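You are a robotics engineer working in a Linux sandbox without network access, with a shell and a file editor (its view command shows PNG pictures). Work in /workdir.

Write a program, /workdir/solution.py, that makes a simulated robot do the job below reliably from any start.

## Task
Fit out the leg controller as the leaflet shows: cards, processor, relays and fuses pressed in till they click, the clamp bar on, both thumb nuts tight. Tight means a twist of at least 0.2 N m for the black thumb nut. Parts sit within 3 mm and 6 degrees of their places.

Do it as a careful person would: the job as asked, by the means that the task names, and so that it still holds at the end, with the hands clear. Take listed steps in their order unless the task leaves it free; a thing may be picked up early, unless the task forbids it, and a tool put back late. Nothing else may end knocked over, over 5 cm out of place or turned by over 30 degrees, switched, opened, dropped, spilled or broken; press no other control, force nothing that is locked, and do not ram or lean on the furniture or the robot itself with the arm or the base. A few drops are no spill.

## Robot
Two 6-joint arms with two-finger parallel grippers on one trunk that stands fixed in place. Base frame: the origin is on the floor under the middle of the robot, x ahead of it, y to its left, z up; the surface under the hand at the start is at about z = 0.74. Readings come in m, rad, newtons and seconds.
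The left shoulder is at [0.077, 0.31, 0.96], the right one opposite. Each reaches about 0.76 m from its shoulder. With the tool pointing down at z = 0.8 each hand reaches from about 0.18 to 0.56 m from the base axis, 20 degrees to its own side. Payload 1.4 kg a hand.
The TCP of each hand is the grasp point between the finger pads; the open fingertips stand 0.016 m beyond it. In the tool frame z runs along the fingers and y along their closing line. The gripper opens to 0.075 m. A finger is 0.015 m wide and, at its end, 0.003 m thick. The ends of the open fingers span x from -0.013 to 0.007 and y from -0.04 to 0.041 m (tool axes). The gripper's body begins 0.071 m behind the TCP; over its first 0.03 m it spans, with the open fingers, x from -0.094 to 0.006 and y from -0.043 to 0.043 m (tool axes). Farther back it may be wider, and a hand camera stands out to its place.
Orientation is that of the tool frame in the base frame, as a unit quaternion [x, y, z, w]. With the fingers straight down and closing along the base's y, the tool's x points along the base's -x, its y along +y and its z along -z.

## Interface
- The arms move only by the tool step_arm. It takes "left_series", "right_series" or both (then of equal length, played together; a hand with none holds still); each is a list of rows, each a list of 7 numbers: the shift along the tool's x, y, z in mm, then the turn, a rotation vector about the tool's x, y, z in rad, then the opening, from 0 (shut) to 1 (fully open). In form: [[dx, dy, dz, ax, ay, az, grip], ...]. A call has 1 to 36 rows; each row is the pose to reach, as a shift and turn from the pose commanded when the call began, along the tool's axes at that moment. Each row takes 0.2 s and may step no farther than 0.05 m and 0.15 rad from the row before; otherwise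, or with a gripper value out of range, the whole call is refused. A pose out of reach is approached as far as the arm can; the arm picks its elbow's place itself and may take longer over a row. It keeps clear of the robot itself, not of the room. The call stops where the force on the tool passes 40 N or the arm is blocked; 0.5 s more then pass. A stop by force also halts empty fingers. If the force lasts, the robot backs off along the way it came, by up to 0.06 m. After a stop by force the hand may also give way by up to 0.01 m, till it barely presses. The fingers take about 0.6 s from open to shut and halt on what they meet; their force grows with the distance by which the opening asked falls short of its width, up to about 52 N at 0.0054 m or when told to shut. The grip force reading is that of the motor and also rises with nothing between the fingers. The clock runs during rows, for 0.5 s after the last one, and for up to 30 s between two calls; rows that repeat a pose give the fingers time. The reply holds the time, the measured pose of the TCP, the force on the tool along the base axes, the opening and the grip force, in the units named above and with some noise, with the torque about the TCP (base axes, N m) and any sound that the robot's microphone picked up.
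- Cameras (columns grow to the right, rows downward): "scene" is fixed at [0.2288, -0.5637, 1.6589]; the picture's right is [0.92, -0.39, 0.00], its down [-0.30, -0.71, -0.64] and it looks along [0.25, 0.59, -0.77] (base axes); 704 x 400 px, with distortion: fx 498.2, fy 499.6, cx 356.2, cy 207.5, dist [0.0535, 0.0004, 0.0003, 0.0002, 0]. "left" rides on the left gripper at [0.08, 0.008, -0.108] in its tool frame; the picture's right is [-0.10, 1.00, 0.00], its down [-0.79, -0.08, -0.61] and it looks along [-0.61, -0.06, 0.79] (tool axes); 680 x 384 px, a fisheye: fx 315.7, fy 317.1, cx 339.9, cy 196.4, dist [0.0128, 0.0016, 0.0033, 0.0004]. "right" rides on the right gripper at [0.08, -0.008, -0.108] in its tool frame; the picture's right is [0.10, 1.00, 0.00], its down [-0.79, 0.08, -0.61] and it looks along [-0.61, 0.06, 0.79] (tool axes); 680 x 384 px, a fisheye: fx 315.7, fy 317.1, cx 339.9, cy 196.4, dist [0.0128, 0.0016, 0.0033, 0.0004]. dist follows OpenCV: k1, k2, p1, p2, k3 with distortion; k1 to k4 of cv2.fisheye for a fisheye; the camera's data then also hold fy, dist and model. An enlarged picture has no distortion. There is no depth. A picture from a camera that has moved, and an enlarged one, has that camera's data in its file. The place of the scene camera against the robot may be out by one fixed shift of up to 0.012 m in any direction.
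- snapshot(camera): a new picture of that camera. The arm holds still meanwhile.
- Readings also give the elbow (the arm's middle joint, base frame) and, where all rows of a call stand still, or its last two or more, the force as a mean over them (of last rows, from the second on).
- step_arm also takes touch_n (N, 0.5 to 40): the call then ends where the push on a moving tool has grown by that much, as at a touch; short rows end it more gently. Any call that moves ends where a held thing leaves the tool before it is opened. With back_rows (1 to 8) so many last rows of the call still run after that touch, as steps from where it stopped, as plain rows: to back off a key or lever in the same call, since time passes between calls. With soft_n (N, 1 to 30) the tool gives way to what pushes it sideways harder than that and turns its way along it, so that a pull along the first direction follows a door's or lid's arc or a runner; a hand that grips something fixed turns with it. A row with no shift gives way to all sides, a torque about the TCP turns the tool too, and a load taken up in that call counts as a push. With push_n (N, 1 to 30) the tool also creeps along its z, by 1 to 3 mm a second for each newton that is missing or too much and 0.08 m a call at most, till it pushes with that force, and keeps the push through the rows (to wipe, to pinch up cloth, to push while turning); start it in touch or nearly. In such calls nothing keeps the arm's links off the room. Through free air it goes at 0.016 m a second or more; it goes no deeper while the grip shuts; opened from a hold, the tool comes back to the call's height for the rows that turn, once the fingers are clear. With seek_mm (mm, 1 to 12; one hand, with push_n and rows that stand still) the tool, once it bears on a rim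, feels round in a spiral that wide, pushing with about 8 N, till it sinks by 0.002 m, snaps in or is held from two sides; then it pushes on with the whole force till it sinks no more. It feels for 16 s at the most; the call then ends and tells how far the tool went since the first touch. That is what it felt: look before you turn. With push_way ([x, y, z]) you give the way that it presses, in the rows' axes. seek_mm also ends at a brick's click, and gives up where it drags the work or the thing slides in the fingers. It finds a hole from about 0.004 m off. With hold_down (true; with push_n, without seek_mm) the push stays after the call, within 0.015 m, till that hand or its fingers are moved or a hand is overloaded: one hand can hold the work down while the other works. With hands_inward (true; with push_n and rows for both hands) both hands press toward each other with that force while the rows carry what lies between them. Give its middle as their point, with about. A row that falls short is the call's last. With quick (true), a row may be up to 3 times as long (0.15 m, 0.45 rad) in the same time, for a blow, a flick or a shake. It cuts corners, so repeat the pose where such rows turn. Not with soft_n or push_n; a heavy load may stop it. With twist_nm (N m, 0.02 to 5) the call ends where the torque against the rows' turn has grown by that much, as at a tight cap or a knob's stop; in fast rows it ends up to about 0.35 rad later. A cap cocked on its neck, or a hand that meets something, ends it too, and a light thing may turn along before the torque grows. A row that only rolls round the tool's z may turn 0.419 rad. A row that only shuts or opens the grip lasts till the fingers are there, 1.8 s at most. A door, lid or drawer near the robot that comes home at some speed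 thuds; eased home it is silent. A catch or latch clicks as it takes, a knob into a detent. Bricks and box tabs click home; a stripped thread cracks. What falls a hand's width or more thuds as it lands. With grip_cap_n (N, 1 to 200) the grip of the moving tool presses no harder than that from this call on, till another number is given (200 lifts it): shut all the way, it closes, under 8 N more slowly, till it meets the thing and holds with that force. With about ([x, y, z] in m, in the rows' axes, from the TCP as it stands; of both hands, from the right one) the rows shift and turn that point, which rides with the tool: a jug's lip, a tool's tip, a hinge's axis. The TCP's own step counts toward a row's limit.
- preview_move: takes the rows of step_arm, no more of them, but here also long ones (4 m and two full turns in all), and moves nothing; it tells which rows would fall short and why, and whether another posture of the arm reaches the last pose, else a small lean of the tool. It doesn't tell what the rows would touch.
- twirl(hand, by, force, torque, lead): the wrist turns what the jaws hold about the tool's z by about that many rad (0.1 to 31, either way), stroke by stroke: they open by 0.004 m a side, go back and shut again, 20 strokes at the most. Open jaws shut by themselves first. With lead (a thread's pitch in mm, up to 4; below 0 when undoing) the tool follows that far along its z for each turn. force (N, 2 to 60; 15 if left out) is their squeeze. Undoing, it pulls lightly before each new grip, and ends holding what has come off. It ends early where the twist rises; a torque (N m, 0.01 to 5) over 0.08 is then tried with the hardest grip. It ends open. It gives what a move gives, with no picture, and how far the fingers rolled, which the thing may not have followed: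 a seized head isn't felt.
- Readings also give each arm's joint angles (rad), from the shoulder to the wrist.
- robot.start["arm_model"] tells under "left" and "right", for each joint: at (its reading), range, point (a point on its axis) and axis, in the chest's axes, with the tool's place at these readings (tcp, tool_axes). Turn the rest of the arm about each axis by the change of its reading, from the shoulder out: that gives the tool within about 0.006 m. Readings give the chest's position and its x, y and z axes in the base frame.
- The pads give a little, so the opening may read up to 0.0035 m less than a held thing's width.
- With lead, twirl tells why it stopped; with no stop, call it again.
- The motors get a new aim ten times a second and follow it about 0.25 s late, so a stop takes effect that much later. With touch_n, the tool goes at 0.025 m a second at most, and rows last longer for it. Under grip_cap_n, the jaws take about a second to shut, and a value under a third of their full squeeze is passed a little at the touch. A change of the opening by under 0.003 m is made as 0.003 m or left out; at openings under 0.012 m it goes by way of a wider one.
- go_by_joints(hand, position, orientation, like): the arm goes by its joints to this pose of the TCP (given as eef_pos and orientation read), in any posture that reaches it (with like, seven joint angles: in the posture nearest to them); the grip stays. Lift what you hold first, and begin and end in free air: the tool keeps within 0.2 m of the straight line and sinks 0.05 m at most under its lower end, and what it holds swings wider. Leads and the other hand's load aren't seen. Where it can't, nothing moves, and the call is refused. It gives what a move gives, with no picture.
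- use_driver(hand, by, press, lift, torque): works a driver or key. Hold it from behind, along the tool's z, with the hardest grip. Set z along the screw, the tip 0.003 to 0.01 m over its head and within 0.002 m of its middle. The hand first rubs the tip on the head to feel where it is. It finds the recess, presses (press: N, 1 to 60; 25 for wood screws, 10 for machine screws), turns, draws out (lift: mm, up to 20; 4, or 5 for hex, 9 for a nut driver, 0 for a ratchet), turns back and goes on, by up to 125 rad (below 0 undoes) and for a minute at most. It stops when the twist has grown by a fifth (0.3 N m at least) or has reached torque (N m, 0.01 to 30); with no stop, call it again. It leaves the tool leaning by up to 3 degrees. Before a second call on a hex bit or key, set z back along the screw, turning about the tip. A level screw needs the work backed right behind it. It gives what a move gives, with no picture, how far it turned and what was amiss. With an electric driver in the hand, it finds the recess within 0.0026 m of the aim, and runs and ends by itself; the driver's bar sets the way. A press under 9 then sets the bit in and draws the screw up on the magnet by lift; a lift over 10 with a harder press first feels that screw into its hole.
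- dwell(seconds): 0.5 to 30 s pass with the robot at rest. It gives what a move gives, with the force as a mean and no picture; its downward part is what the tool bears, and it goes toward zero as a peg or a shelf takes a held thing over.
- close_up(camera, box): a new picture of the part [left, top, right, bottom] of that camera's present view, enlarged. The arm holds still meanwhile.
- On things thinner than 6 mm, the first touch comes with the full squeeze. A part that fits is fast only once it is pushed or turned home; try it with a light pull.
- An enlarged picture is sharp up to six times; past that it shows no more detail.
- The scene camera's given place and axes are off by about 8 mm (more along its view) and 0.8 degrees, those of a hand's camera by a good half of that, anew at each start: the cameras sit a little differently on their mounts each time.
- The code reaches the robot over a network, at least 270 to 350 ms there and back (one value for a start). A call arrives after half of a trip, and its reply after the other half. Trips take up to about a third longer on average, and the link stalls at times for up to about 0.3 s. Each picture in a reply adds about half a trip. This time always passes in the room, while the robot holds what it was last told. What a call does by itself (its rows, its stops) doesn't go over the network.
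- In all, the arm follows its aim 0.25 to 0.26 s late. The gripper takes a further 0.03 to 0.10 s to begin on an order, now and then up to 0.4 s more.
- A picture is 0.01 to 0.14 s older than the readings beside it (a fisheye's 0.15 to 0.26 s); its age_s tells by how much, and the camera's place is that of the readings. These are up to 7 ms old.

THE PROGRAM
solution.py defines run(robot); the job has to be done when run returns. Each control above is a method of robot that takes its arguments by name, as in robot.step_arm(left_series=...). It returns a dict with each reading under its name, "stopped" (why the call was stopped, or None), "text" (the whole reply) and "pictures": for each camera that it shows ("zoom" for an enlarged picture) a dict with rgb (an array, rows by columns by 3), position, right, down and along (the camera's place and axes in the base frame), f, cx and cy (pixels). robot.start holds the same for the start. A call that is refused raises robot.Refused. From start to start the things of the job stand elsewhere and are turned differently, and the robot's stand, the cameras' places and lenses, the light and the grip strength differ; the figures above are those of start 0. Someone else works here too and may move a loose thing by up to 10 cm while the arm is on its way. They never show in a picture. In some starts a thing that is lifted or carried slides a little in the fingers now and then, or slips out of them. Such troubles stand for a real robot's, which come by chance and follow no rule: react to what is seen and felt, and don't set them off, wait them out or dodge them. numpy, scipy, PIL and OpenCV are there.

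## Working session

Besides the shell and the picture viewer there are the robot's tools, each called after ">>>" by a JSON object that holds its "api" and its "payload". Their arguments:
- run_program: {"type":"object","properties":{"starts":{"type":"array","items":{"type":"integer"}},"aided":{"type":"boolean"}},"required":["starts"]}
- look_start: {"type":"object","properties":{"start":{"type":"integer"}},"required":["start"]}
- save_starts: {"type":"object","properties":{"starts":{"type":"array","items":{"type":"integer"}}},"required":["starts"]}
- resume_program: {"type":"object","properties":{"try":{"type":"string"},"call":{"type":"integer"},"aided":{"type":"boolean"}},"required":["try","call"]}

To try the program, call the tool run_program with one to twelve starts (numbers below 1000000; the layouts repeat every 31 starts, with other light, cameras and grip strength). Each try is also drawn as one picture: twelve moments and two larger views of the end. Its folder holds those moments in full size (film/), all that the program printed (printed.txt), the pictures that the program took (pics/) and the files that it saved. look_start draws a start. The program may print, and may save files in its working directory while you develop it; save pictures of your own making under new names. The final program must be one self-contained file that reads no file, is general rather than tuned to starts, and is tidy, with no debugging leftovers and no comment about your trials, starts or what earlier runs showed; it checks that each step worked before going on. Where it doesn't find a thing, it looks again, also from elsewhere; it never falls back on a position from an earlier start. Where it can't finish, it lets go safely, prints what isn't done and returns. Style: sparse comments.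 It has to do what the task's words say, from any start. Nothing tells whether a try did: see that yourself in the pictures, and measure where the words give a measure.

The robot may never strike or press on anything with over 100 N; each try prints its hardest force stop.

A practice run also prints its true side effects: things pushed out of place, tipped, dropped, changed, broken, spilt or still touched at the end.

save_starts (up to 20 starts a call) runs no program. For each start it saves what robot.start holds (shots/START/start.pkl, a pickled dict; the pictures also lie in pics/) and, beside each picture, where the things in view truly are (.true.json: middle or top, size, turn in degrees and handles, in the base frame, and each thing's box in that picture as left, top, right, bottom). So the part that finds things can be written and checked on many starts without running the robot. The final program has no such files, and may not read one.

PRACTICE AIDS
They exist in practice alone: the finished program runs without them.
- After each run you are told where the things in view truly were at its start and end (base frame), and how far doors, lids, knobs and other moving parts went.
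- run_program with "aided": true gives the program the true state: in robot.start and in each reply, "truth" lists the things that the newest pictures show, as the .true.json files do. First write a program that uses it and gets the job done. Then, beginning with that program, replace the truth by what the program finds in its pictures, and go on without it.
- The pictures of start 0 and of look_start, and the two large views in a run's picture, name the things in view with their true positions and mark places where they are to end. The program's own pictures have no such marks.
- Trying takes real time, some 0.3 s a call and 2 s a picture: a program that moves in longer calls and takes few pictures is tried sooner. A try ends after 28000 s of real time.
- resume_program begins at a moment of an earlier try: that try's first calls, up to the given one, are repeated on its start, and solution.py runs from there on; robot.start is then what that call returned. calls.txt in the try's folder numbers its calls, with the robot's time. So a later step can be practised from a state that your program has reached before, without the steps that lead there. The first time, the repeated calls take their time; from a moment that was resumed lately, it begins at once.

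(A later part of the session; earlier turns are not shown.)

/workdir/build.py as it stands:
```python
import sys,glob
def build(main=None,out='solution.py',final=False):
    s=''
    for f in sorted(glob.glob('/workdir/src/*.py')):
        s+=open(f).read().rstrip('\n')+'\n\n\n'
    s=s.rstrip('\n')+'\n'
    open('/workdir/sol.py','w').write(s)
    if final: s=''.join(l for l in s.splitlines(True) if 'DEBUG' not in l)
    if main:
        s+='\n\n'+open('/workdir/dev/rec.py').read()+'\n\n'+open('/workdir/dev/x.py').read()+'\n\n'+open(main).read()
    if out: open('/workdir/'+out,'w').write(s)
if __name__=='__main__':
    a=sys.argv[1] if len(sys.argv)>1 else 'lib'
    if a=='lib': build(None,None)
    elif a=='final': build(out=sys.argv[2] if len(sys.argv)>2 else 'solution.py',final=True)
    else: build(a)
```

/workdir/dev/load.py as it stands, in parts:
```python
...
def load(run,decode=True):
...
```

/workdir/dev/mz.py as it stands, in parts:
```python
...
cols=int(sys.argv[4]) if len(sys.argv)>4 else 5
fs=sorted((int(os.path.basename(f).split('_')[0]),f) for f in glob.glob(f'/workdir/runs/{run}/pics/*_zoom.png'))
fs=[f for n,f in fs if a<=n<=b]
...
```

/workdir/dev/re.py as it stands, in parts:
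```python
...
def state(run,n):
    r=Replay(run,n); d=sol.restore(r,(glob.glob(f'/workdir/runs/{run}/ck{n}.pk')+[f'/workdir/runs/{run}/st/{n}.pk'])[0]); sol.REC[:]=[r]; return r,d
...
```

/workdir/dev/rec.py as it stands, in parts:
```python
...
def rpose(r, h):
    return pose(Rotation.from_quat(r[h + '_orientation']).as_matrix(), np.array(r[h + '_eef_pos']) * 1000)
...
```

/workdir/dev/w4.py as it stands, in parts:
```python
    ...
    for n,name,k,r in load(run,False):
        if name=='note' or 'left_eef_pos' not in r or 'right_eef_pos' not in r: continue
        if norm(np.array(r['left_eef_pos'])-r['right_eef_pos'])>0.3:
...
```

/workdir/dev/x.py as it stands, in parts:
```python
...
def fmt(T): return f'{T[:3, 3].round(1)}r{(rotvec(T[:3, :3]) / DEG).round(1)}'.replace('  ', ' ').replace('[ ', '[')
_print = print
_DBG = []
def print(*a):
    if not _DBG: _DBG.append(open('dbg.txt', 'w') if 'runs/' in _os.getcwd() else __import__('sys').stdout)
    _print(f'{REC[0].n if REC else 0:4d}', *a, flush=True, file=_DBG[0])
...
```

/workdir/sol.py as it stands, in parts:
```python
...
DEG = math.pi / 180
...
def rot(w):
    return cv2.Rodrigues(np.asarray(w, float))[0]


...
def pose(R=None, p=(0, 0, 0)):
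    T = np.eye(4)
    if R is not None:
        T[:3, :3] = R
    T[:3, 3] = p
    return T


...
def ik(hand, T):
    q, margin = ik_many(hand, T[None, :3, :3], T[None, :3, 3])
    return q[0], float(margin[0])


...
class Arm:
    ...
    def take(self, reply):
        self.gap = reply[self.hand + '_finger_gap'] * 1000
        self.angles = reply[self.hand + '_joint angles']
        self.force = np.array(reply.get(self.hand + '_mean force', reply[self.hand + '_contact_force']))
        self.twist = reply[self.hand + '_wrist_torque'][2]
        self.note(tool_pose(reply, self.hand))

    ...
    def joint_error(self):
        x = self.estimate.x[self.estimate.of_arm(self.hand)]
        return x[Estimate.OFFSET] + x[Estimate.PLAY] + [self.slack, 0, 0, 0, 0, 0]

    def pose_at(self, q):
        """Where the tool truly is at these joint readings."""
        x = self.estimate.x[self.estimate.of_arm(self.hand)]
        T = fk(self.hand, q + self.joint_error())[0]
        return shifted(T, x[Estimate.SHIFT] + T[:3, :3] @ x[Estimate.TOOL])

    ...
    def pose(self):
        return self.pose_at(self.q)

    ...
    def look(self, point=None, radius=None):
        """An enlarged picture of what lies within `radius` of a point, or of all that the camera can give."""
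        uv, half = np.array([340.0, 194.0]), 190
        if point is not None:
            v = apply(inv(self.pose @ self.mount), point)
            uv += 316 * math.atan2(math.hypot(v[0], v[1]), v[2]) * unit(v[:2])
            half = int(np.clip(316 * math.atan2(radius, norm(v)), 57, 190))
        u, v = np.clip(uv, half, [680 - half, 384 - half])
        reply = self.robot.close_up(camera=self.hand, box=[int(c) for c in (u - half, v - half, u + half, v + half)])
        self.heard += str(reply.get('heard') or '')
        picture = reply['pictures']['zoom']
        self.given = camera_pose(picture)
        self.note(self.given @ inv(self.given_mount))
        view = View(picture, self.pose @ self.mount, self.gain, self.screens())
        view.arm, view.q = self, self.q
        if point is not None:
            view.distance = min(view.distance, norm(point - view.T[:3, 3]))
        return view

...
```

View /workdir/tmp/a.png

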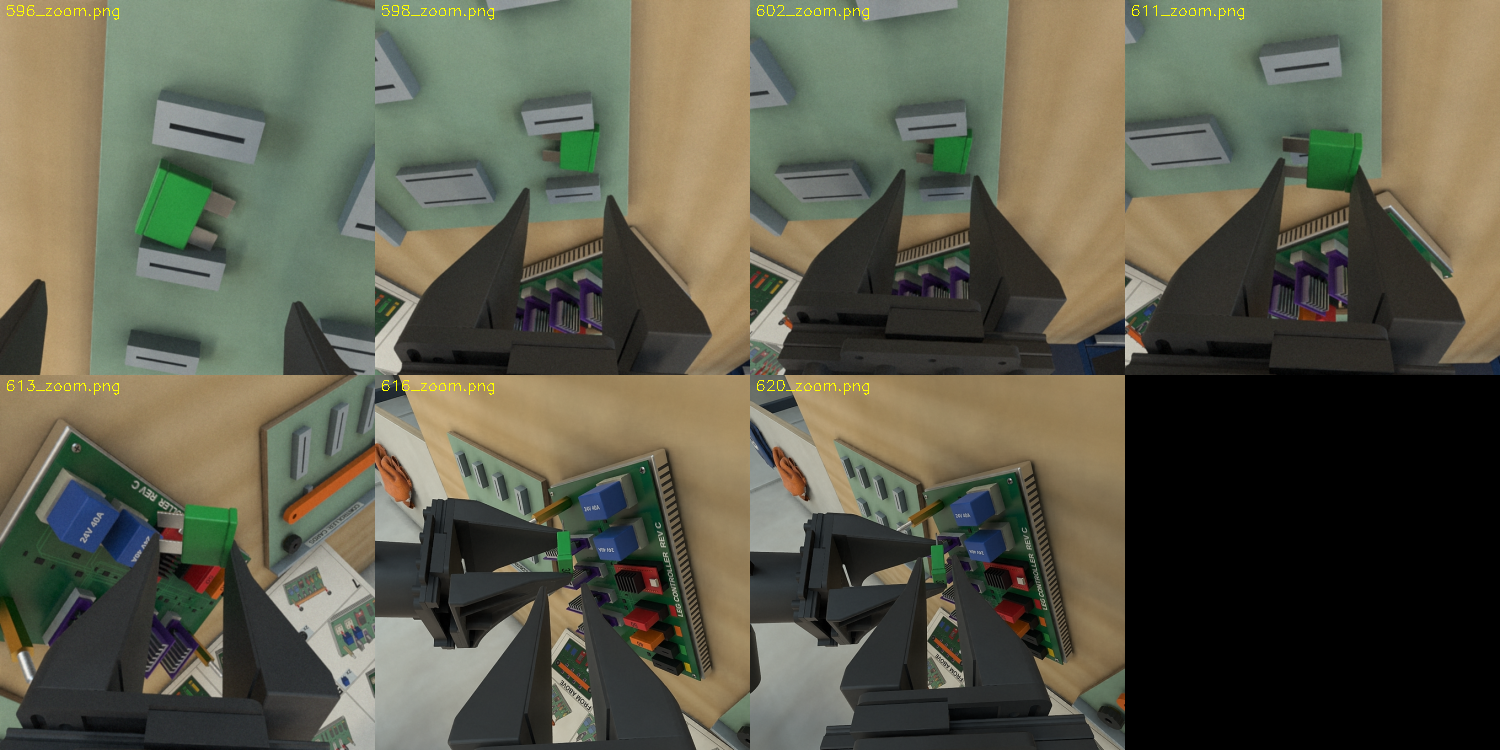

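```bash
cd /workdir && cat dev/vis.py | head -60; cat src/60_moves.py
```

```text
from dev.load import *
from sol import *
import sol
def campose(p): return pose(np.column_stack([p['right'],p['down'],p['along']]),np.array(p['position'])*1000)
def ortho(T):
    u,s,v=np.linalg.svd(T[:3,:3]); return pose(u@v,T[:3,3])
def mkview(p,**k):
    rgb(p); return View(p,ortho(campose(p)),**k)
def rpose(r, h):
    return pose(Rotation.from_quat(r[h + '_orientation']).as_matrix(), np.array(r[h + '_eef_pos']) * 1000)
def draw(view,things,others=(),text='',scale=1,crop=None):
    im=np.clip(view.levels[0],0,255).astype(np.uint8)[...,::-1].copy()
    if scale!=1: im=cv2.resize(im,None,fx=scale,fy=scale,interpolation=cv2.INTER_CUBIC)
    for i,(m,T) in enumerate(things):
        o=Outline(view,m,T,list(others)+[t for j,t in enumerate(things) if j!=i],2500)
        if len(o.pts)<1: continue
        o.search(T,0,3); r,s,uv,_=o.match(T,1.2)
        for p,q in zip((uv+.5)*scale-.5,s):
            cv2.circle(im,(int(round(p[0]*16)),int(round(p[1]*16))),10,(0,255,255) if q>.3 else (255,0,255),-1,cv2.LINE_AA,4)
    if crop is not None:
        x0,y0,x1,y1=[int(c*scale) for c in crop]; im=im[max(y0,0):y1,max(x0,0):x1].copy()
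    cv2.putText(im,str(text),(5,18),0,0.6,(0,0,0),4);cv2.putText(im,str(text),(5,18),0,0.6,(0,255,255),1)
    return im
def calibrate(build,P,items,free=None,iters=6,error0=4,prior=None,verbose=True,count=1200,reg=3):
    """items: list of [view,T,others,(args)]; adjusts P and each T"""
    names=[k for k in P if free is None or k in free]; P0=dict(P)
    args=[tuple(i[3]) if len(i)>3 else () for i in items]
    for it in range(iters):
        M={}
        for a in set(args):
            m=build(P,*a); dV=[];dS=[]
            for k in names:
                Q=dict(P);Q[k]+=.01; m2=build(Q,*a); dV.append((m2.verts-m.verts)/.01); dS.append((m2.soft-m.soft)/.01)
            M[a]=m,np.array(dV),np.array(dS)
        n=len(names); N=n+6*len(items)
        reach=max(3,int(error0*0.7**it))
        os=[]
        for it_,a in zip(items,args):
            o=Outline(it_[0],M[a][0],it_[1],it_[2],count); os.append(o)
            if len(o.pts): o.search(it_[1],0,reach)
        x=np.zeros(N)
        for sg in (.6*reach,.4*reach,.25*reach,max(.7,.15*reach)):
            H=np.zeros((N,N));g=np.zeros(N);tot=[]
            for i,(it_,o) in enumerate(zip(items,os)):
                v,T=it_[:2]; m,dV,dS=M[args[i]]
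                if not len(o.pts): continue
                uv,z=o.place(T); push=o.gradient(uv,z); e=m.edges[o.edge]
                dP=dV[:,e[:,0]]*o.t[None,:,None]+dV[:,e[:,1]]*(1-o.t[None,:,None])
                J=np.c_[(dP*(push@T[:3,:3])[None]).sum(2).T+dS[:,m.owner[o.edge]].T*(v.f/z)[:,None],np.cross(apply(T,o.pts)-apply(T,m.centre),push),push]
                idx=np.r_[np.arange(n),n+6*i+np.arange(6)]
                r=o.found-(uv*o.normal).sum(1)[:,None]; rr=r-(J@x[idx])[:,None]
                s=o.score*np.exp(-.5*(rr/sg)**2); b=s.argmax(1); a=np.arange(len(b)); w=s[a,b]*np.maximum(o.weight,.35)
                H[np.ix_(idx,idx)]+=J.T@(J*w[:,None]); g[idx]+=J.T@(w*r[a,b]); tot.append((w.mean(),np.sqrt((w*rr[a,b]**2).sum()/(w.sum()+1e-9))))
            H[np.arange(n),np.arange(n)]+=reg; g[:n]+=reg*np.array([P0[k]-P[k] for k in names])*.1
            H[np.arange(n,N),np.arange(n,N)]+=np.tile([300,300,300,.1,.1,.1],len(items))
            if prior: prior(H,g,n,names)
            x=np.linalg.solve(H,g)
        for k,d in zip(names,x): P[k]+=d
        for i,it_ in enumerate(items):
            d=x[n+6*i:n+6*i+6]; it_[1]=shifted(turned(it_[1],d[:3],apply(it_[1],M[args[i]][0].centre)),d[3:])
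# ---------------------------------------------------------------- getting about, and looking round

PARKED = {hand: ik(hand, pose(DOWN, [270, SIDE[hand] * 450, 980]))[0] for hand in HANDS}
UNKNOWN = Model([box((350, 800), (-600, 600), (TABLE, TABLE + STUD_TOP), 'mat')])
SURVEY = [(500, 30), (430, 110), (610, 110), (610, 300), (430, 300), (430, 490), (610, 490)]
WITHDRAWAL = (1, 3, 6, 10, 15, 21, 28, 36, 45, 55)
EASINGS = np.array(sorted(np.arange(-28, 29) / 4, key=abs)) * DEG


class Scout:
    def __init__(self, robot):
        self.robot, self.world = robot, World()
        self.arms = [Arm(robot, hand, self.world.estimate) for hand in HANDS]
        self.failed = {kind: [] for kind in KINDS}
        self.random = np.random.default_rng(0)
        self.surveyed, self.trouble, self.patience = False, None, 1

    def other(self, arm):
        return self.arms[1 - self.arms.index(arm)]

    def release(self, arm):
        part, arm.part = arm.part, None
        if part:
            part.T, part.arm = part.pose, None

    def lose(self, part, how):
        if part.arm:
            self.release(part.arm)
        self.world.parts.remove(part)
        raise Lost(f'the {part.kind.name} {how}', part.centre)

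    def heights(self, *without):
        things = self.world.things([*without, *(arm.part for arm in self.arms)])
        return Heights(things if self.world.parts else things + [(UNKNOWN, np.eye(4))])

    def cloud(self, arm, poses):
        """Points on the hand and on its load, at each tool pose."""
        pts = hand_at(poses, max(arm.gap, arm.opening), HAND_POINTS)
        return np.concatenate([pts, spread(poses @ arm.part.held, arm.part.model.wire(8.0))], 1) if arm.part else pts

    def apart(self, arm, poses):
        """How far the hand and its load are from the other hand and its load, at each tool pose."""
        other = self.other(arm)
        theirs = spread(np.linalg.inv(poses), self.cloud(other, other.pose[None])[0])
        mine = apply(inv(other.pose), self.cloud(arm, poses))
        return np.min([d.min(1) for d in hand_distance(mine, other.gap) + hand_distance(theirs, arm.gap)], axis=0)

    def clearances(self, arm, heights, way):
        """How far the hand and its load stay from everything, along a way through joint readings."""
        qs = np.vstack([np.linspace(a, b, int(np.abs(b - a).max() / 0.04) + 2) for a, b in zip(way, way[1:])])
        poses = np.array([arm.pose_at(q) for q in qs])
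        pts, other = self.cloud(arm, poses), self.other(arm)
        theirs = arm_links(other.hand, other.q[None]), self.cloud(other, other.pose[None])
        free = [np.minimum(heights.above(pts, 14), pts[..., 0] - 90).min(1), self.apart(arm, poses),
                arms_apart(arm_links(arm.hand, qs), pts, *theirs)]
        return np.min(free, axis=0), poses[:, :3, 3]

    def withdraw(self, arm, way, distance, hold=0):
        """Draw the hand straight away, leaning it a little where the arm would else come to a limit."""
        steps, side = [d for d in WITHDRAWAL if d < distance] + [distance], fk(arm.hand, arm.q)[2][1]
        sag, least_bend, aims = max(arm.lead @ way, 0), min(0.55, arm.q[2] - 0.02), []
        for d in sag + np.array(steps):
            T = shifted(arm.pose, d * way)
            q, margin = arm.joints(np.array([turned(T, a * side, T[:3, 3]) for a in EASINGS if abs(a) < d * DEG / 4]))
            aims += [fk(arm.hand, joints)[0] for joints in q[(margin > -0.03) & (q[:, 2] > least_bend)][:1]]
        aims = aims or [arm.aim]
        DEBUG and (len(aims) < len(steps) or angle(aims[-1][:3, :3], arm.reading[:3, :3]) > DEG) and print('      leaning', len(aims), len(steps), round(angle(aims[-1][:3, :3], arm.reading[:3, :3]) / DEG, 1), arm.q.round(2))
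        arm.play(aims + aims[-1:] * hold)

    def rise(self, arm, heights, clearance, opening):
        """Draw the hand up till it is that high over the things near it, also while it goes to that opening."""
        for _ in range(3):
            opened = hand_at(np.array([arm.pose] * 3), np.linspace(arm.gap, opening, 3), HAND_POINTS)
            lack = clearance - min(heights.above(pts, 14).min() for pts in (opened, self.cloud(arm, arm.pose[None])))
            if lack <= 0:
                break
            DEBUG and print('      rise', round(lack, 1), arm.q[2].round(2), arm.lead.round())
            self.withdraw(arm, EZ if arm.part else way_up(arm.pose), min(lack + 12, 45), hold=2)

    def travel(self, arm, goal, opening=None, hold=3):
        """Go to the given joint readings, over and round all that is in the way."""
        heights, opening = self.heights(), arm.opening if opening is None else min(opening, FULL_GAP)
        self.rise(arm, heights, 3, arm.gap if arm.part else opening)
        arm.opening = opening
        start, up = ik(arm.hand, arm.aim)[0], np.array([0, -1.0, 0, 0, 0, 0])
        ways = [[start, goal]]
        for d in (0.12, 0.25, 0.45):
            ways += [[start, (start + goal) / 2 + d * up, goal], [start, start + d * up, goal + d * up, goal]]
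        back = [arm.joints_at(backed(arm.pose_at(q), 60)) for q in (start, goal)]
        (out, _), (back_in, _) = [(q, m) if m > 0 else (end, 0) for (q, m), end in zip(back, (start, goal))]
        for d in (0, 0.25, 0.45):
            ways.append([start, out, out + d * up, back_in + d * up, back_in, goal])
        ways.append([start, out, out + 0.3 * up, PARKED[arm.hand], back_in + 0.3 * up, back_in, goal])
        shortfalls = []
        for way in ways:
            free, path = self.clearances(arm, heights, way)
            need = np.minimum.reduce([np.full(len(free), 22.0)] + [
                free[k] - 2 + 0.2 * np.linalg.norm(path - path[k], axis=1) for k in (0, -1)])
            shortfalls.append((need - free).max())
            if shortfalls[-1] <= 0:
                break
        DEBUG and len(shortfalls) > 1 and print('      way', np.round(shortfalls))
        if min(shortfalls) > 14 or free[-1] < -12:
            raise Trouble(f'the {arm.hand} arm has no free way')
        arm.sweep(ways[int(np.argmin(shortfalls))][1:], hold)

    def go(self, arm, T, opening=None):
        q, margin = arm.joints_at(T)
        if margin < -0.02:
            raise Trouble(f'a place is out of the {arm.hand} arm\'s reach')
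        self.travel(arm, q, opening)

    def park(self, arm):
        if np.abs(arm.q - PARKED[arm.hand]).max() > 0.15:
            self.travel(arm, PARKED[arm.hand], hold=0)

    def look(self, arm, point=None, radius=None):
        view = arm.look(point, radius)
        self.world.take_bearings(view)
        if self.world.misses > self.patience:
            raise Shifted('the chassis is not where it was')
        return view

    def view_of(self, point, distance, radius=None, earlier=(), arms=None):
        """Take a picture of a place with the free hand that is best put for it."""
        heights, eyes = self.heights(), [view.T[:3, 3] for view in earlier]
        options = [(*vantage(arm, heights, point, distance, eyes), arm) for arm in arms or self.arms if not arm.part]
        q, _, arm = min(options, key=lambda o: o[1] - 0.005 * SIDE[o[2].hand] * point[1])
        if q is None:
            raise Trouble('a place cannot be looked at')
        self.park(self.other(arm))
        self.travel(arm, q, FULL_GAP)
        return self.look(arm, point, radius) if radius else self.look(arm)

    def ready(self):
        """Learn where each camera sits, and clear the table."""
        unsure = [arm for arm in self.arms if not arm.calibrate()]
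        for arm in self.arms:
            self.park(arm)
        for arm in unsure:
            for x, y in SURVEY[::-1]:
                self.view_of(np.array([x, SIDE[arm.hand] * y, TABLE]), 320, arms=[arm])
                if arm.calibrate():
                    break
            self.park(arm)

    def survey(self):
        """Look over the whole bench, each time from other places, and note what is found."""
        world, views, wander = self.world, [], 50 * self.surveyed
        self.surveyed = True
        for arm in sorted(self.arms, key=lambda a: -np.abs(a.q - PARKED[a.hand]).max()):
            for k, (x, y) in enumerate(SURVEY):
                point = np.append([x, SIDE[arm.hand] * y] + wander * self.random.uniform(-1, 1, 2), TABLE + 15)
                views.append(self.view_of(point, 320 if k else 370, earlier=views[-1:] * (wander > 0), arms=[arm]))
                for board in (CARD_BOARD, FUSE_BOARD):
                    if arm.settled and board not in world.estimate.found:
                        world.find_mark(board, views[-1])
        if not all(arm.settled for arm in self.arms):
            raise Trouble('the chassis was not found')
        world.estimate.fix(CHASSIS)
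        world.review(views)
        if not world.fixtures:
            world.find_leaflet(views)
        world.refresh(views)
        world.find_parts(views, *BENCH)

    def find_chassis(self):
        """Look for the chassis from afar; after a false alarm, bear with more poor views of it."""
        world, views, before = self.world, [], self.world.chassis
        for _ in range(6):
            world.misses = 0
            views.append(self.view_of(before[:3, 3], 350, earlier=views))
            if world.recover(views[-1]):
                break
        world.misses = 0
        self.patience += norm((world.chassis - before)[:3, 3]) < 8

    def search_near(self, point, reach):
        views = []
        for x, y in ((-1, 0), (0, 1), (1, 0), (0, -1)):
            views.append(self.view_of(np.append(point[:2] + 0.4 * reach * np.array([x, y]), TABLE + 15),
                                      200 + reach, earlier=views))
        self.world.refresh(views)
        self.world.find_parts(views, point[:2] - reach - 40, point[:2] + reach + 40)

    def inspect(self, part):
        """Look at a loose part closely from several sides, till it is sure how it lies."""
        world, views, kind = self.world, [], part.kind
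        centre = part.centre
        while len(views) < 2 or (len(views) < 4 and (found.score < 0.35 or found.doubt > 0.88)):
            views.append(self.view_of(centre, 170 + part.model.radius, 45 + part.model.radius, views))
            if len(views) > 1:
                others = world.things([part], centre, 50 + part.model.radius)
                if kind is BARS:
                    found = world.refine(kind, part.T, views, others, 8)
                    found.doubt = 0
                else:
                    found = world.recognise(kind, centre, views, others, [part.T])
                DEBUG and print('    inspect', kind.name, round(found.score, 2), round(found.doubt, 2), fmt(found.T), round(kind.turn(found.T, part.T) / DEG), (found.centre - centre).round(1))
                if found.score < 0.1:
                    break
        if found.score < 0.22:
            self.lose(part, 'is not where it was')
        part.T, part.score = found.T, found.score
        world.refresh(views, [part])
        world.find_parts(views, centre[:2] - 70, centre[:2] + 70)
```

```bash
cd /workdir && cat > dev/lz.py <<'E'
import sys,cv2,numpy as np
from dev.load import *
run,a,b=sys.argv[1],int(sys.argv[2]),int(sys.argv[3]); cols=int(sys.argv[4]) if len(sys.argv)>4 else 4
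ims=[]
for e in load(run,False):
    if a<=e[0]<=b and e[1]!='note':
        r=e[3]
        if 'v' in sys.argv[5:] and e[1]!='close_up':
            print(e[0],e[1],[ (h,np.round(np.array(r[h+'_eef_pos'])*1000,1),r[h+'_contact_force'],round(r[h+'_finger_gap']*1000,1),r[h+'_joint angles'][3]) for h in ('left','right') if h+'_series' in e[2] or e[2].get('hand')==h and h+'_eef_pos' in r] if 'left_eef_pos' in r else '',r.get('stopped'))
        for p in r.get('pictures',{}).values():
            if e[1]!='close_up': continue
            im=cv2.resize(rgb(p)[...,::-1].copy() if rgb(p) is not None else p['rgb'][...,::-1].copy(),(1500//cols,1500//cols),interpolation=cv2.INTER_AREA)
            cv2.putText(im,str(e[0]),(5,18),0,0.6,(0,255,255),2); ims.append(im)
while len(ims)%cols: ims.append(ims[0]*0)
cv2.imwrite('/workdir/tmp/a.png',np.vstack([np.hstack(ims[i:i+cols]) for i in range(0,len(ims),cols)]))
E
python3 -m dev.lz 075_start170 597 621 4 v
```

```text
597 step_arm [('left', array([272.2, 449.7, 978.9]), [0.5, -0.5, -0.5], 17.0, 1.735)] None
598 step_arm [('right', array([ 630.6, -279.9,  799.5]), [-2.5, -0.5, -0.8], 75.1, 0.916)] None
600 step_arm [('right', array([ 623.5, -295. ,  810.7]), [-1.5, 1.4, 0.1], 75.1, 0.991)] None
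601 step_arm [('right', array([ 623.5, -295. ,  810.7]), [-0.8, 0.5, -0.2], 75.1, 0.991)] None
603 step_arm [('right', array([ 657.6, -304.5,  810.6]), [2.6, -0.9, 0.9], 32.4, 0.48)] None
605 step_arm [('right', array([ 651.7, -303.6,  792. ]), [5.5, -1.0, -1.9], 32.4, 0.457)] None
606 step_arm [('right', array([ 656.6, -302.1,  789.6]), [3.3, -0.1, 0.5], 32.4, 0.447)] None
607 step_arm [('right', array([ 661.7, -301.9,  776.7]), [4.1, -0.5, -0.6], 32.4, 0.367)] None
608 step_arm [('right', array([ 660.7, -301.7,  770.6]), [2.8, 0.0, 0.1], 32.4, 0.354)] None
610 step_arm [('right', array([ 663.2, -301.6,  767. ]), [-2.4, -0.1, 1.5], 32.4, 0.297)] None
611 step_arm [('right', array([ 652.2, -301.3,  736.3]), [4.7, 0.0, -2.8], 32.4, 0.307)] None
612 step_arm [('left', array([271.6, 448.9, 979. ]), [-1.2, 0.2, 0.5], 17.0, 1.737)] None
613 step_arm [('right', array([ 672.5, -301.5,  785. ]), [-3.1, 0.1, 11.0], 32.4, 0.269)] None
614 step_arm [('right', array([ 644.6, -271.3,  795.8]), [-0.1, 0.0, -0.6], 74.8, 0.866)] None
616 step_arm [('right', array([ 643.2, -309.6,  809.5]), [-9.8, 1.2, -0.5], 74.8, 0.948)] None
618 step_arm [('right', array([ 637.3, -314. ,  809.8]), [-0.5, -0.2, 1.0], 74.8, 0.855)] None
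620 step_arm [('right', array([ 635.8, -302.9,  803.9]), [-0.1, -1.5, -1.1], 74.8, 0.848)] None
```

View /workdir/tmp/a.png

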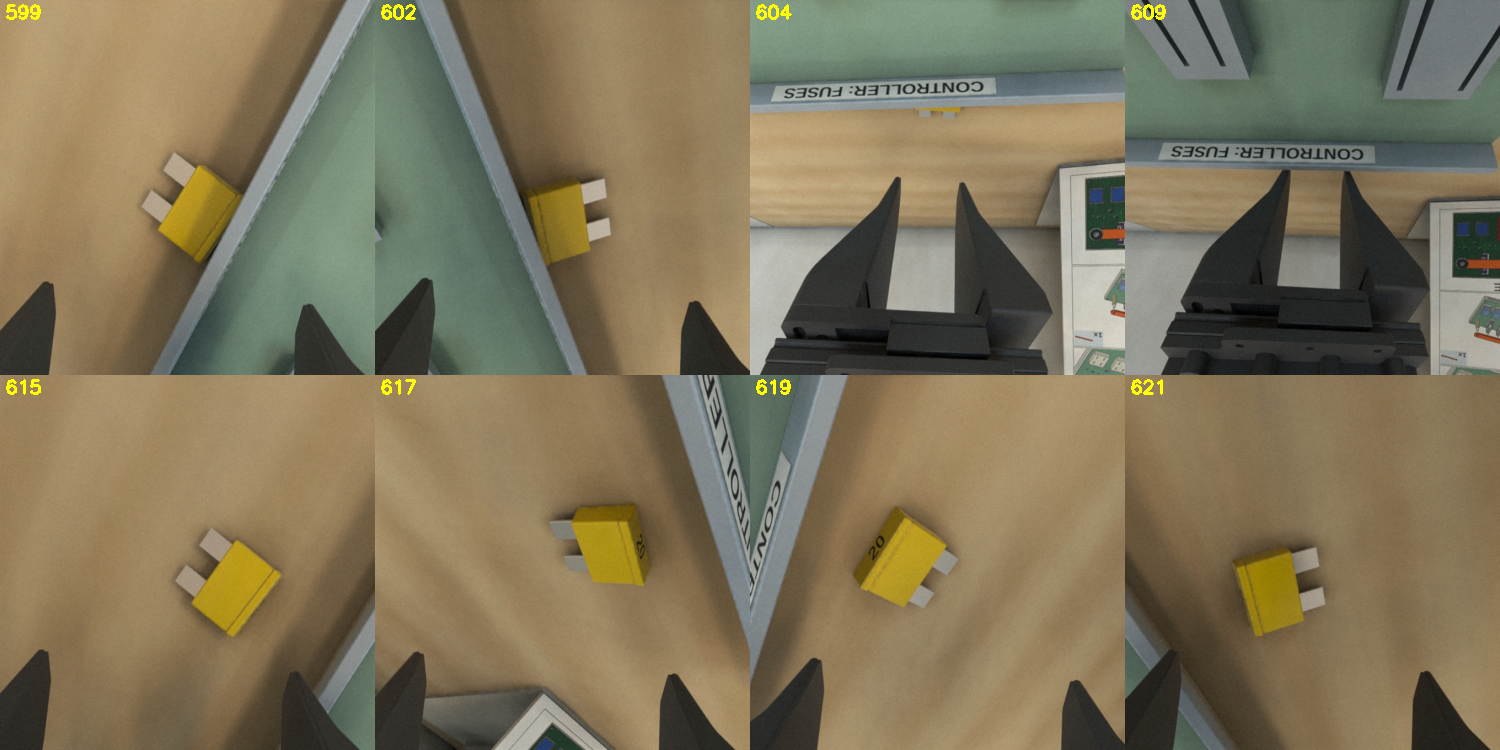

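```bash
cd /workdir && sed -n 95,163p src/10_geom.py; sed -n 1,120p src/70_job.py; cat dev/x.py | head -40
```

```text
def frame(z, y):
    z = unit(z)
    y = unit(y - z * np.dot(y, z))
    return np.column_stack([np.cross(y, z), y, z])


# ---------------------------------------------------------------- kinematics

ARM_BASE = {'left': np.array([60., 300., 960.]), 'right': np.array([60., -300., 960.])}
SHOULDER, UPPER, FORE, ELBOW_BEND, WRIST = 20.0, 264.0, 252.3, 0.2402, 74.0
TCP_IN_WRIST = np.array([44.0, 0.0, 166.3])
Q_LOW = np.array([-2.4, -1.536, 0.035, -1.536, -1.536, -2.059])
Q_HIGH = np.array([2.4, 2.059, 2.75, 1.536, 1.536, 2.059])


def ik_many(hand, R, p, offset=0.0):
    """Joint angles for n tool poses, and how far (rad) each stays from the arm's limits."""
    W = p - R @ TCP_IN_WRIST - ARM_BASE[hand]
    az = np.arctan2(W[:, 1], W[:, 0])
    c, s = np.cos(az), np.sin(az)
    x, z = R[:, :, 0], R[:, :, 2]
    zr, zn = z[:, 0] * c + z[:, 1] * s, z[:, 1] * c - z[:, 0] * s
    pitch = np.arctan2(zr, z[:, 2]) % (2 * math.pi)
    pitch = np.where(pitch > 5.5, pitch - 2 * math.pi, pitch)
    sp, cp = np.sin(pitch), np.cos(pitch)
    x0 = np.column_stack([cp * c, cp * s, -sp])
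    roll = np.arctan2((np.cross(x0, x) * z).sum(1), (x0 * x).sum(1))
    r = np.hypot(W[:, 0], W[:, 1]) - WRIST * sp - SHOULDER
    h = W[:, 2] - WRIST * cp
    d = np.hypot(r, h)
    bend = np.arccos(np.clip((d * d - UPPER ** 2 - FORE ** 2) / (2 * UPPER * FORE), -1, 1))
    q2 = np.arctan2(r, h) - np.arctan2(FORE * np.sin(bend), UPPER + FORE * np.cos(bend))
    q3 = bend + ELBOW_BEND
    q = np.column_stack([az, q2, q3, pitch - q2 - q3, np.arcsin(np.clip(zn, -1, 1)), roll]) - offset
    margin = np.minimum(q - Q_LOW, Q_HIGH - q).min(1)
    return q, np.minimum(margin, np.minimum((UPPER + FORE - d - 2) / 80, q[:, 2] - ELBOW_BEND - 0.15))


def ik(hand, T):
    q, margin = ik_many(hand, T[None, :3, :3], T[None, :3, 3])
    return q[0], float(margin[0])


def fk(hand, q):
    """The tool's pose, and each joint's point and axis."""
    radial = np.array([math.cos(q[0]), math.sin(q[0]), 0])
    side = np.array([-radial[1], radial[0], 0])

    def along(a):
        return radial * math.sin(a) + EZ * math.cos(a)

    shoulder = ARM_BASE[hand] + SHOULDER * radial
    elbow = shoulder + UPPER * along(q[1])
    wrist = elbow + FORE * along(q[1] + q[2] - ELBOW_BEND)
    d = along(q[1] + q[2] + q[3])
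    centre = wrist + WRIST * d
    z = d * math.cos(q[4]) + side * math.sin(q[4])
    x0 = along(q[1] + q[2] + q[3] + math.pi / 2)
    y0 = side * math.cos(q[4]) - d * math.sin(q[4])
    c, s = math.cos(q[5]), math.sin(q[5])
    R = np.column_stack([x0 * c + y0 * s, y0 * c - x0 * s, z])
    points = np.array([ARM_BASE[hand], shoulder, elbow, wrist, centre, centre])
    return pose(R, centre + R @ TCP_IN_WRIST), points, np.array([EZ, side, side, side, -x0, z])


def jacobian(hand, q):
    T, points, axes = fk(hand, q)
    return np.vstack([np.cross(axes, T[:3, 3] - points).T, axes.T])
# ---------------------------------------------------------------- the job

class Fitter(Handler):
    def free_seats(self, kind):
        taken = [p.seat[:3, 3] for p in self.world.parts if p.seat is not None]
        return [seat for seat in kind.seats if all(norm(seat[:3, 3] - t) > 1 for t in taken)]

    def route(self, part, seats):
        return Route(self.arms, self.heights(part), part.kind, [self.world.chassis @ seat for seat in seats],
                     self.failed[part.kind])

    def choose(self, kind):
        """The loose part of that kind that is to be fitted next, looked at closely."""
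        world = self.world
        for _ in range(2):
            if not world.loose(kind):
                self.survey()
        if not world.loose(kind):
            raise Trouble(f'no {kind.name} was found')
        part = min(world.loose(kind), key=lambda p: (not world.over_chassis(p.centre), len(p.tried), -p.centre[2]))
        self.inspect(part)
        return part

    def fetch(self, part, seats):
        for drags_left in (2, 1, 0):
            heights = self.heights(part)
            part.T = heights.settled(part.model, part.T)
            arm, grasp = self.route(part, seats).start(part, heights, part.tried)
            DEBUG and print('  plan', part.kind.name, arm and (arm.hand, fmt(grasp.T), float(grasp.width), fmt(part.T @ grasp.T)))
            if (arm and len(part.tried) < 3) or not (drags_left and self.drag(part)):
                break
            self.inspect(part)
        if arm is None:
            part.tried.append(np.eye(4))
            raise Trouble(f'the {part.kind.name} cannot be gripped')
        self.pick(part, arm, grasp)

    def bring(self, part, seats):
        """Hand the part on till it is held so that it can go onto a seat; gives that seat."""
        kind = part.kind
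        route = self.route(part, seats)
        for _ in range(8):
            if norm(kind.skew(part.held)) > 0.26:
                break
            T = inv(part.held)
            lever = norm((T[:3, 3] + 8 * T[:3, 2])[:2] * (1 - T[:2, 1] ** 2))
            hold = Grasps(T[None], *np.array([[part.width], [0], [lever], [0]]))
            direct = np.minimum(route.seat_costs(part.arm, hold), route.seat_costs(part.arm, hold, 3) + 2)[:, :, 0]
            direct += route.shunning(part.arm, hold)
            cost, _, grasp, place = route.handover(part.arm, hold, direct.min())
            DEBUG and print('  bring', part.arm.hand, round(direct.min(), 1), round(cost, 1), grasp is not None and (fmt(grasp.T), fmt(place)))
            if grasp is not None:
                self.hand_over(part, grasp, place)
            elif np.isfinite(cost):
                i, k = np.unravel_index(direct.argmin(), direct.shape)
                part.held = part.held @ inv(kind.symmetries[k])
                return seats[i]
            else:
                break
        raise Awkward(f'the {kind.name} is held awkwardly')

    def tool_at(self, part, seat, offset):
        return self.world.chassis @ seat @ pose(None, offset) @ inv(part.held)

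    def to_seat(self, part, seat):
        """The part's pose in its seat's frame."""
        return part.kind.nearest(inv(self.world.chassis @ seat) @ part.pose, np.eye(4))

    def stands_in(self, part, seat):
        T = self.to_seat(part, seat)
        return norm(T[:2, 3]) < 3.5 and -4 < T[2, 3] < part.kind.travel - 1.5 and angle(T[:3, :3], np.eye(3)) < 10 * DEG

    def watch(self, part, seat, track=True):
        """Look how the held part stands to its seat; gives its offset."""
        if part.arm.empty:
            self.lose(part, 'has left the fingers')
        view = self.look(part.arm, apply(self.world.chassis @ seat, [0, 0, 10]), 80 + part.model.radius)
        if track:
            self.track(part, view)
        DEBUG and print('    offset', fmt(self.to_seat(part, seat)))
        return self.to_seat(part, seat)[:3, 3]

    def hover(self, part, seat):
        self.park(self.other(part.arm))
        self.go(part.arm, self.tool_at(part, seat, [0, 0, part.kind.travel + 25]))
        self.watch(part, seat)

    def land(self, part, seat, aside):
        """Lower the part into its seat's mouth, or lightly onto the rim."""
        arm, top = part.arm, part.kind.travel
        arm.glide(self.tool_at(part, seat, [*aside, top + 10]), 9, 4, within=2.5, tries=1)
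        self.watch(part, seat)
        arm.glide(self.tool_at(part, seat, [*aside, top + 2]), 4.5, 2, within=1.2)
        arm.glide(self.tool_at(part, seat, [*aside, top - 2]), 2.2, 2, tries=0)
        self.world.estimate.touch()
        DEBUG and print('    landed', fmt(self.to_seat(part, seat)), aside)

    def bear(self, part, seat, offset, force):
        part.arm.push(self.tool_at(part, seat, offset), force, (self.world.chassis @ seat)[:3, 3])

    def lift_off(self, part, seat):
        """Raise the part from its seat; False if the seat holds on to it."""
        part.arm.relax()
        x, y, _ = self.to_seat(part, seat)[:3, 3]
        return part.arm.glide(self.tool_at(part, seat, [x, y, part.kind.travel + 14]), 6, 3, tries=0)

    def enter(self, part, seat, aside, drifts):
        """Bear on the part, and feel round if need be; gives whether it has sunk into its slots.

        If it stays on the rim, how far it has drifted from where it seemed to land is added to `drifts`.
        """
        arm, kind, heights, landed = part.arm, part.kind, [], self.to_seat(part, seat)[:2, 3]
        for feeling in (False, True):
            self.bear(part, seat, [*aside, kind.travel - 2], 8)
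            if feeling:
                arm.feel(10, 3 if kind is PROCESSORS else 4)
            else:
                arm.relax()
            *off, height = self.watch(part, seat, track=False)
            beside = abs(off[0]) > 3 and height < 2.5
DEBUG = True
def fmt(T): return f'{T[:3, 3].round(1)}r{(rotvec(T[:3, :3]) / DEG).round(1)}'.replace('  ', ' ').replace('[ ', '[')
_print = print
_DBG = []
def print(*a):
    if not _DBG: _DBG.append(open('dbg.txt', 'w') if 'runs/' in _os.getcwd() else __import__('sys').stdout)
    _print(f'{REC[0].n if REC else 0:4d}', *a, flush=True, file=_DBG[0])
REC = []
def point(robot, **k):
    save(robot, f'ck{robot.n}.pk', **k); print('CHECKPOINT', robot.n)
import traceback
def res(robot, run, n):
    robot = Rec(robot); REC.append(robot); robot.n = n
    F = robot.F = restore(robot, f'/workdir/runs/{run}/st/{n}.pk')['F']
    F.patience = getattr(F, "patience", 1); F.world.misses = getattr(F.world, "misses", 0)
    return robot, F
def TRUTH(F, name):
    return [(t['centre'], t['yaw'], t['tilt']) for t in F.robot.truth if name in t['name'] and 'board' not in t['name']]
```

```bash
cd /workdir && python3 build.py && cat > tmp/q1.py <<'E'
from dev.re import *
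np.set_printoptions(precision=3,suppress=True,linewidth=200)
L=[e for e in load('075_start170',False) if e[1]!='note']
for n in (601,603,608,614):
    r,d=state('075_start170',n); F=d['F']; a=F.arms[1]
    print(n,'q',a.q,'aimq',ik('right',a.aim)[0],'pose',fmt(a.pose),'read',fmt(a.reading),'aim',fmt(a.aim)); print('   err deg',a.joint_error()/DEG,F.world.estimate.x[24:30])
r,d=state('075_start170',603); F=d['F']; a=F.arms[1]; aim=a.aim
for e in L[604:614]:
    if e[1]=='step_arm' and 'right_series' in e[2]:
        row=e[2]['right_series'][-1]; aim=aim@pose(rot(row[3:6]),row[:3])
        rd=rpose(e[3],'right')
        print(e[0],len(e[2]['right_series']),'aim',fmt(aim),ik('right',aim)[0],'\n      read',fmt(rd),ik('right',rd)[0],e[3]['right_joint angles'],fmt(a.pose_at(ik('right',rd)[0])))
print(L[611][3]['text'])
E
python3 -m tmp.q1
```

```text
601 q [-0.058  1.031  0.992  0.88  -0.026  1.86 ] aimq [-0.062  1.028  1.011  0.873 -0.029  1.861] pose [620.5 -305.4 817.5]r[137.5 91.2 18.3] read [623.5 -295.  810.7]r[139.1 97.3 14.5] aim [620.2 -297.3 806.8]r[139.6 97.  13.8]
   err deg [-0.178  0.557 -0.32  -5.132 -2.014  2.228] [-25.089  -1.517   0.735   0.752   0.726  -3.05 ]
603 q [-0.008  1.286  0.486  0.89  -0.024  0.097] aimq [-0.007  1.289  0.507  0.903 -0.023  0.085] pose [650.4 -314.4 816.1]r[12.5 146.9 -1.7] read [657.6 -304.5 810.6]r[8.5 152.2 -0.2] aim [649.1 -304.  801.1]r[7.5 154.5 -0.4]
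   err deg [-0.477  0.612 -0.357 -5.2   -1.972  2.212] [-25.796  -1.54   -0.054   0.742   0.707  -3.057]
608 q [-0.004  1.424  0.36   0.898 -0.011  0.061] aimq [-0.003  1.379  0.471  0.872 -0.01   0.056] pose [649.4 -311.5 774.5]r[9.3 149.  -1.6] read [660.7 -301.7 770.6]r[5.2 153.6  0.2] aim [649.2 -301.  763.1]r[4.8 155.9  0.1]
   err deg [-0.476  0.677 -0.426 -4.562 -1.926  2.245] [-27.141  -1.609   0.096   0.797   0.704  -3.089]
614 q [ 0.19   1.166  0.861  0.844 -0.247 -1.819] aimq [ 0.189  1.146  0.893  0.826 -0.261 -1.827] pose [620.7 -280.5 805.4]r[-141.6 100.2 -38.9] read [644.6 -271.3 795.8]r[-147.5  97.3 -32.5] aim [643.6 -273.8 799.7]r[147.7 -97.  33.8]
   err deg [-0.519  1.33  -1.403 -4.257 -2.065  2.26 ] [-39.095  -0.589   3.416   1.013   0.616  -3.359]
605 4 aim [649.1 -303.2 789.1]r[6.6 155.  -0.4] [-0.005  1.318  0.494  0.896 -0.02   0.076] 
      read [651.7 -303.6 792. ]r[7.8 154.5 -0.2] [-0.007  1.331  0.46   0.91  -0.02   0.089] [-0.007, 1.332, 0.0, 0.457, 0.911, 1.592, 0.089] [644.7 -313.4 796.8]r[11.8 149.2 -1.8]
606 3 aim [652.9 -302.  781. ]r[5.6 154.4 -0.1] [-0.004  1.34   0.484  0.873 -0.016  0.065] 
      read [656.6 -302.1 789.6]r[6.6 153.5  0. ] [-0.004  1.341  0.454  0.888 -0.017  0.078] [-0.005, 1.344, 0.0, 0.447, 0.892, 1.587, 0.077] [649.4 -311.9 794.7]r[10.7 148.2 -1.7]
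607 8 aim [653.2 -301.3 765.8]r[4.8 155.  -0. ] [-0.003  1.388  0.446  0.873 -0.012  0.056] 
      read [661.7 -301.9 776.7]r[5.8 153.1  0. ] [-0.004  1.402  0.383  0.889 -0.015  0.069] [-0.003, 1.41, 0.0, 0.367, 0.897, 1.585, 0.068] [654.2 -311.8 781.9]r[9.9 147.8 -1.7]
608 3 aim [649.2 -301.  763.1]r[4.8 155.9  0.1] [-0.003  1.379  0.471  0.872 -0.01   0.056] 
      read [660.7 -301.7 770.6]r[5.2 153.6  0.2] [-0.004  1.424  0.36   0.898 -0.011  0.061] [-0.003, 1.428, 0.0, 0.354, 0.901, 1.583, 0.061] [653.2 -311.6 775.6]r[9.3 148.3 -1.6]
610 4 aim [653. -301.  756.6]r[4.9 155.6  0.2] [-0.003  1.446  0.361  0.911 -0.01   0.058] 
      read [663.2 -301.6 767. ]r[5.2 153.2  0. ] [-0.003  1.461  0.3    0.914 -0.014  0.061] [-0.003, 1.463, 0.0, 0.297, 0.916, 1.583, 0.061] [655.6 -311.5 772.1]r[9.3 148.  -1.7]
611 5 aim [650.9 -300.7 746.2]r[5.2 156.4  0.4] [-0.004  1.477  0.336  0.917 -0.007  0.061] 
      read [652.2 -301.3 736.3]r[5.3 156.1  0. ] [-0.003  1.498  0.334  0.895 -0.012  0.062] [-0.003, 1.511, 0.0, 0.307, 0.909, 1.583, 0.061] [644.9 -311.1 740.5]r[9.3 150.9 -1.8]
613 3 aim [652.2 -301.3 736.3]r[5.3 156.1 -0. ] [-0.003  1.498  0.334  0.895 -0.012  0.062] 
      read [672.5 -301.5 785. ]r[5.1 150.6  0.2] [-0.003  1.448  0.268  0.914 -0.013  0.061] [-0.003, 1.449, 0.0, 0.269, 0.913, 1.583, 0.061] [664.6 -311.5 790.9]r[9.2 145.4 -1.5]
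clock: 1316.5
left_eef_pos: [0.2711, 0.4495, 0.9793]
left_orientation: [0.001, 1.0, -0.002, 0.002]
left_contact_force: [1.1, 0.0, 0.9]
left_wrist_torque: [-0.03, -0.04, -0.02]
left_finger_gap: 0.017
left_grasp_force: 0.0
left_joint angles: [-0.532, 0.087, 0.0, 1.737, 1.316, 1.566, -0.536]
left_elbow: [0.0969, 0.322, 1.223]
right_eef_pos: [0.6522, -0.3013, 0.7363]
right_orientation: [0.033, 0.978, 0.0, 0.206]
right_contact_force: [4.7, 0.0, -2.8]
right_wrist_torque: [-0.01, 0.13, 0.03]
right_finger_gap: 0.0324
right_grasp_force: 0.0
right_joint angles: [-0.003, 1.511, 0.0, 0.307, 0.909, 1.583, 0.061]
right_elbow: [0.344, -0.3009, 0.9761]
right joints allow a turn about the tool's z of: [1.92, -2.094]
chest position: [-0.0, -0.0001, 0.9599]
chest axes: [[1.0, 0.0, 0.0], [0.0, 1.0, 0.0], [0.0, 0.0, 1.0]]
```

```bash
cd /workdir && ls runs/074_start178/pics | grep png | tail -150 | sed 's/_zoom.png//' | tr '\n' ' '; W=150 dev/lg 075_start178 644 1000 | head -70
```

```text
143 147 155 157 160 164 174 176 181 189 200 202 204 208 217 219 222 226 236 239 242 251 259 262 264 268 275 278 281 290 300 302 304 307 315 317 320 329 337 339 341 345 352 354 356 361 370 372 375 384 394 397 399 402 411 413 415 421 430 432 435 442 447 454 456 458 461 471 473 475 479 488 490 494 504 514 516 519 522 525 534 536 538 542 554 556 560 569 579 581 583 587 596 598 600 607 617 619 623 632 642 644 646 649 656 658 660 664 676 678 681 690 695 697 701 703 705 708 716 718 721 732 737 739 741 745 770 789 813 834 856 877 898 922 924 926 928 932 940 952 954 956 959 966 978 980 983 986 997 999  644 inspect clamp bar 0.71 0 [554.6 -60.1 812.5]r[-0.8 1.1 -96.6] 1 [0.6 0.8 0.8]
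 644 stands [-0.3 0.2 2.2]r[-1.2 0.1 -0. ]
 644 time clamp bar 822 60
 649 inspect thumb nut 0.43 0.75 [589.3 268.3 750.9]r[-6.6 -2.7 133. ] 2 [-0.2 1. 0.4]
 649 cost 2.7
 649 plan thumb nut ('left', '[3.3 0. 21.7]r[173.9 0. -46.6]', 25.4, '[585. 270.8 773.1]r[59.7 134.1 -13. ]')
 651 pushed? 0.26 0.39 [ 0.9 -0.5 -1.2]
 654 pushed? 0.35 0.36 [ 0.2 0.9 -0.4]
 657 miss [-0.8 0.7 -0.4]
 658 shut 24.5 25.4
 659 lifted [-0.95 0.08 -1.16] [2.08 0.5 6.27]
 661 pushed? 0.38 0.43 [ 2.4 -3.4 -1.8]
 661 bring left 1.2 1.2 False
 663 offset [-2.8 0.1 38.6]r[0.3 0.6 -0. ]
 666 offset [-0.2 -1.1 20.2]r[-0.2 0.4 0. ]
 670 landed [1.1 0.1 11.7]r[0.1 0. -0. ] [0. 0.]
 674 offset [-0.1 -0.3 7.1]r[0.2 0.1 -0. ]
 681 pushed? 0.44 0.44 [-0.9 -1.6 0.7]
 681 inspect thumb nut 0.36 0.86 [566.4 38.7 825.3]r[-3. -2.7 80.6] 3 [ 0.5 -0.1 0.3]
 681 stands [-0.1 1. 7. ]r[3.7 -0.1 0. ]
 681 tighten left 16 [3.6 -6.2 21.7]r[-129.1 73.9 53.5]
 683 nut [-1. -0.3 6.3]r[0.1 0. -0. ]
 688 nut [-0.2 -0. 7. ]r[0. 0. -0.]
 693 TROUBLE Trouble the fingers did not get round the thumb nut 
 695 rise 27.4 1.01 [0. 0. 0.]
 700 inspect thumb nut 0.43 0.72 [566.5 39.3 825.5]r[-0.1 -3. -133.6] 2 [ 0.2 -0.1 0.2]
 700 stands [0.1 0.2 7.2]r[1.1 -2.1 0. ]
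 700 tighten left 16 [3.6 -6.2 21.7]r[-129.1 73.9 53.5]
 702 nut [-0.9 -0.2 5.8]r[0.1 0. -0. ]
 706 nut [-0.3 -0.1 7.1]r[0. 0.1 -0. ]
 713 stroke 0 7.1 24.8 0.06 False
 720 stroke 1 6.8 24.5 0.07 False
 726 stroke 2 6.5 24.5 0.07 False
 730 nut [-0.2 -0.1 6.2]r[0. 0.1 -0. ]
 733 stroke 3 6.2 24.8 0.05 False
 741 stroke 4 5.9 24.8 0.03 False
 749 stroke 5 5.6 24.5 0.04 False
 753 nut [0. -0. 5.4]r[-0.1 0.1 0. ]
 756 stroke 6 5.4 24.5 0.02 False
 763 stroke 7 5.1 24.8 0.08 False
 769 stroke 8 4.8 24.8 0.03 False
 773 nut [-0.3 -0.1 4.6]r[0. 0.1 -0. ]
 778 stroke 9 4.6 24.5 0.08 False
 785 stroke 10 4.3 24.5 0.05 False
 791 stroke 11 4.0 24.8 0.05 False
 795 nut [-0. -0. 3.7]r[-0.1 0.1 0. ]
 799 stroke 12 3.7 24.8 0.05 False
 805 stroke 13 3.4 24.5 0.07 False
 811 stroke 14 3.2 24.8 0.0 False
 815 nut [-0.2 -0.1 2.9]r[-0. 0.1 0. ]
 818 stroke 15 2.9 24.8 0.09 False
 824 stroke 16 2.6 24.5 0.04 False
 831 stroke 17 2.4 24.5 0.04 False
 835 nut [-0.2 -0.1 2.2]r[-0. 0.1 0. ]
 838 stroke 18 2.2 24.8 0.04 False
 844 stroke 19 1.9 24.8 0.03 False
 850 stroke 20 1.6 24.5 0.08 False
 854 nut [-0.2 -0.1 1.3]r[0. 0.2 -0. ]
 857 stroke 21 1.3 24.5 0.06 False
 863 stroke 22 1.0 24.8 0.23 True
 872 twists [0.19, 0.56, 0.22, 0.38]
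 876 nut [0.2 0.1 0.8]r[0.3 0. -0. ]
 876 time thumb nut 1175 70
 880 inspect thumb nut 0.35 0.89 [644.4 314.5 743.6]r[ 1.8 -1.7 -108.9] 2 [0.3 1.6 4. ]
 882 inspect thumb nut 0.37 0.7 [644.2 314.2 741. ]r[ 3.9 4.9 -175. ] 3 [0.1 0.9 1.5]
 882 cost 102.1
 882 plan thumb nut ('left', '[2.6 -0. 20.4]r[-173.9 0. 46.6]', 25.4, '[640.8 312.8 760.8]r[-5.1 147.3 5.9]')
 892 miss [-0.7 -0.5 0.7]
 893 shut 24.1 25.4
 894 lifted [-1.86 0.08 -0.78] [3.25 0.4 6.9 ]
```

```bash
cd /workdir && W=150 dev/lg 075_start178 894 935; ls runs/074_start178/pics | grep png | sed 's/_zoom.png//' | sort -n | tail -100 | tr '\n' ' '; python3 -m dev.mz 074_start178 1075 1250 8
```

```text
 894 lifted [-1.86 0.08 -0.78] [3.25 0.4 6.9 ]
 896 bring left inf inf False
 896 TROUBLE Awkward the thumb nut is held awkwardly 
 912 inspect thumb nut 0.37 0.62 [364.9 57.9 739.1]r[-1.6 -1.8 -140.5] 2 [ 2.5 -0.6 -3.7]
 912 cost 1.3
 912 plan thumb nut ('right', '[-0.3 0.5 19.3]r[-83.3 -144.3 -11. ]', 25.4, '[365.7 58.3 759.5]r[171.5 -30.7 22. ]')
 923 miss [ 0.3 -0.4 -1.8]
 924 shut 24.8 25.4
 925 lifted [-0.22 -0.84 -0.91] [1.2 1.8 4.69]
 927 bring right 0.4 0.4 False
 929 offset [-4.1 2.4 38.8]r[0.2 0.5 -0. ]
 932 offset [0.7 0.1 22.3]r[0. -0.1 0. ]
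745 770 789 813 834 856 877 898 922 924 926 928 932 940 952 954 956 959 966 978 980 983 986 997 999 1001 1003 1005 1008 1015 1028 1030 1033 1036 1045 1057 1059 1061 1064 1073 1085 1087 1090 1093 1102 1114 1116 1118 1121 1128 1140 1142 1144 1148 1155 1168 1170 1172 1175 1182 1194 1196 1198 1201 1209 1221 1223 1225 1228 1235 1247 1249 1251 1254 1262 1275 1277 1279 1282 1289 1301 1303 1305 1308 1315 1327 1329 1331 1335 1342 1354 1356 1358 1361 1370 1384 1386 1388 1391 1398 ['1085', '1087', '1090', '1093', '1102', '1114', '1116', '1118', '1121', '1128', '1140', '1142', '1144', '1148', '1155', '1168', '1170', '1172', '1175', '1182', '1194', '1196', '1198', '1201', '1209', '1221', '1223', '1225', '1228', '1235', '1247', '1249']
```

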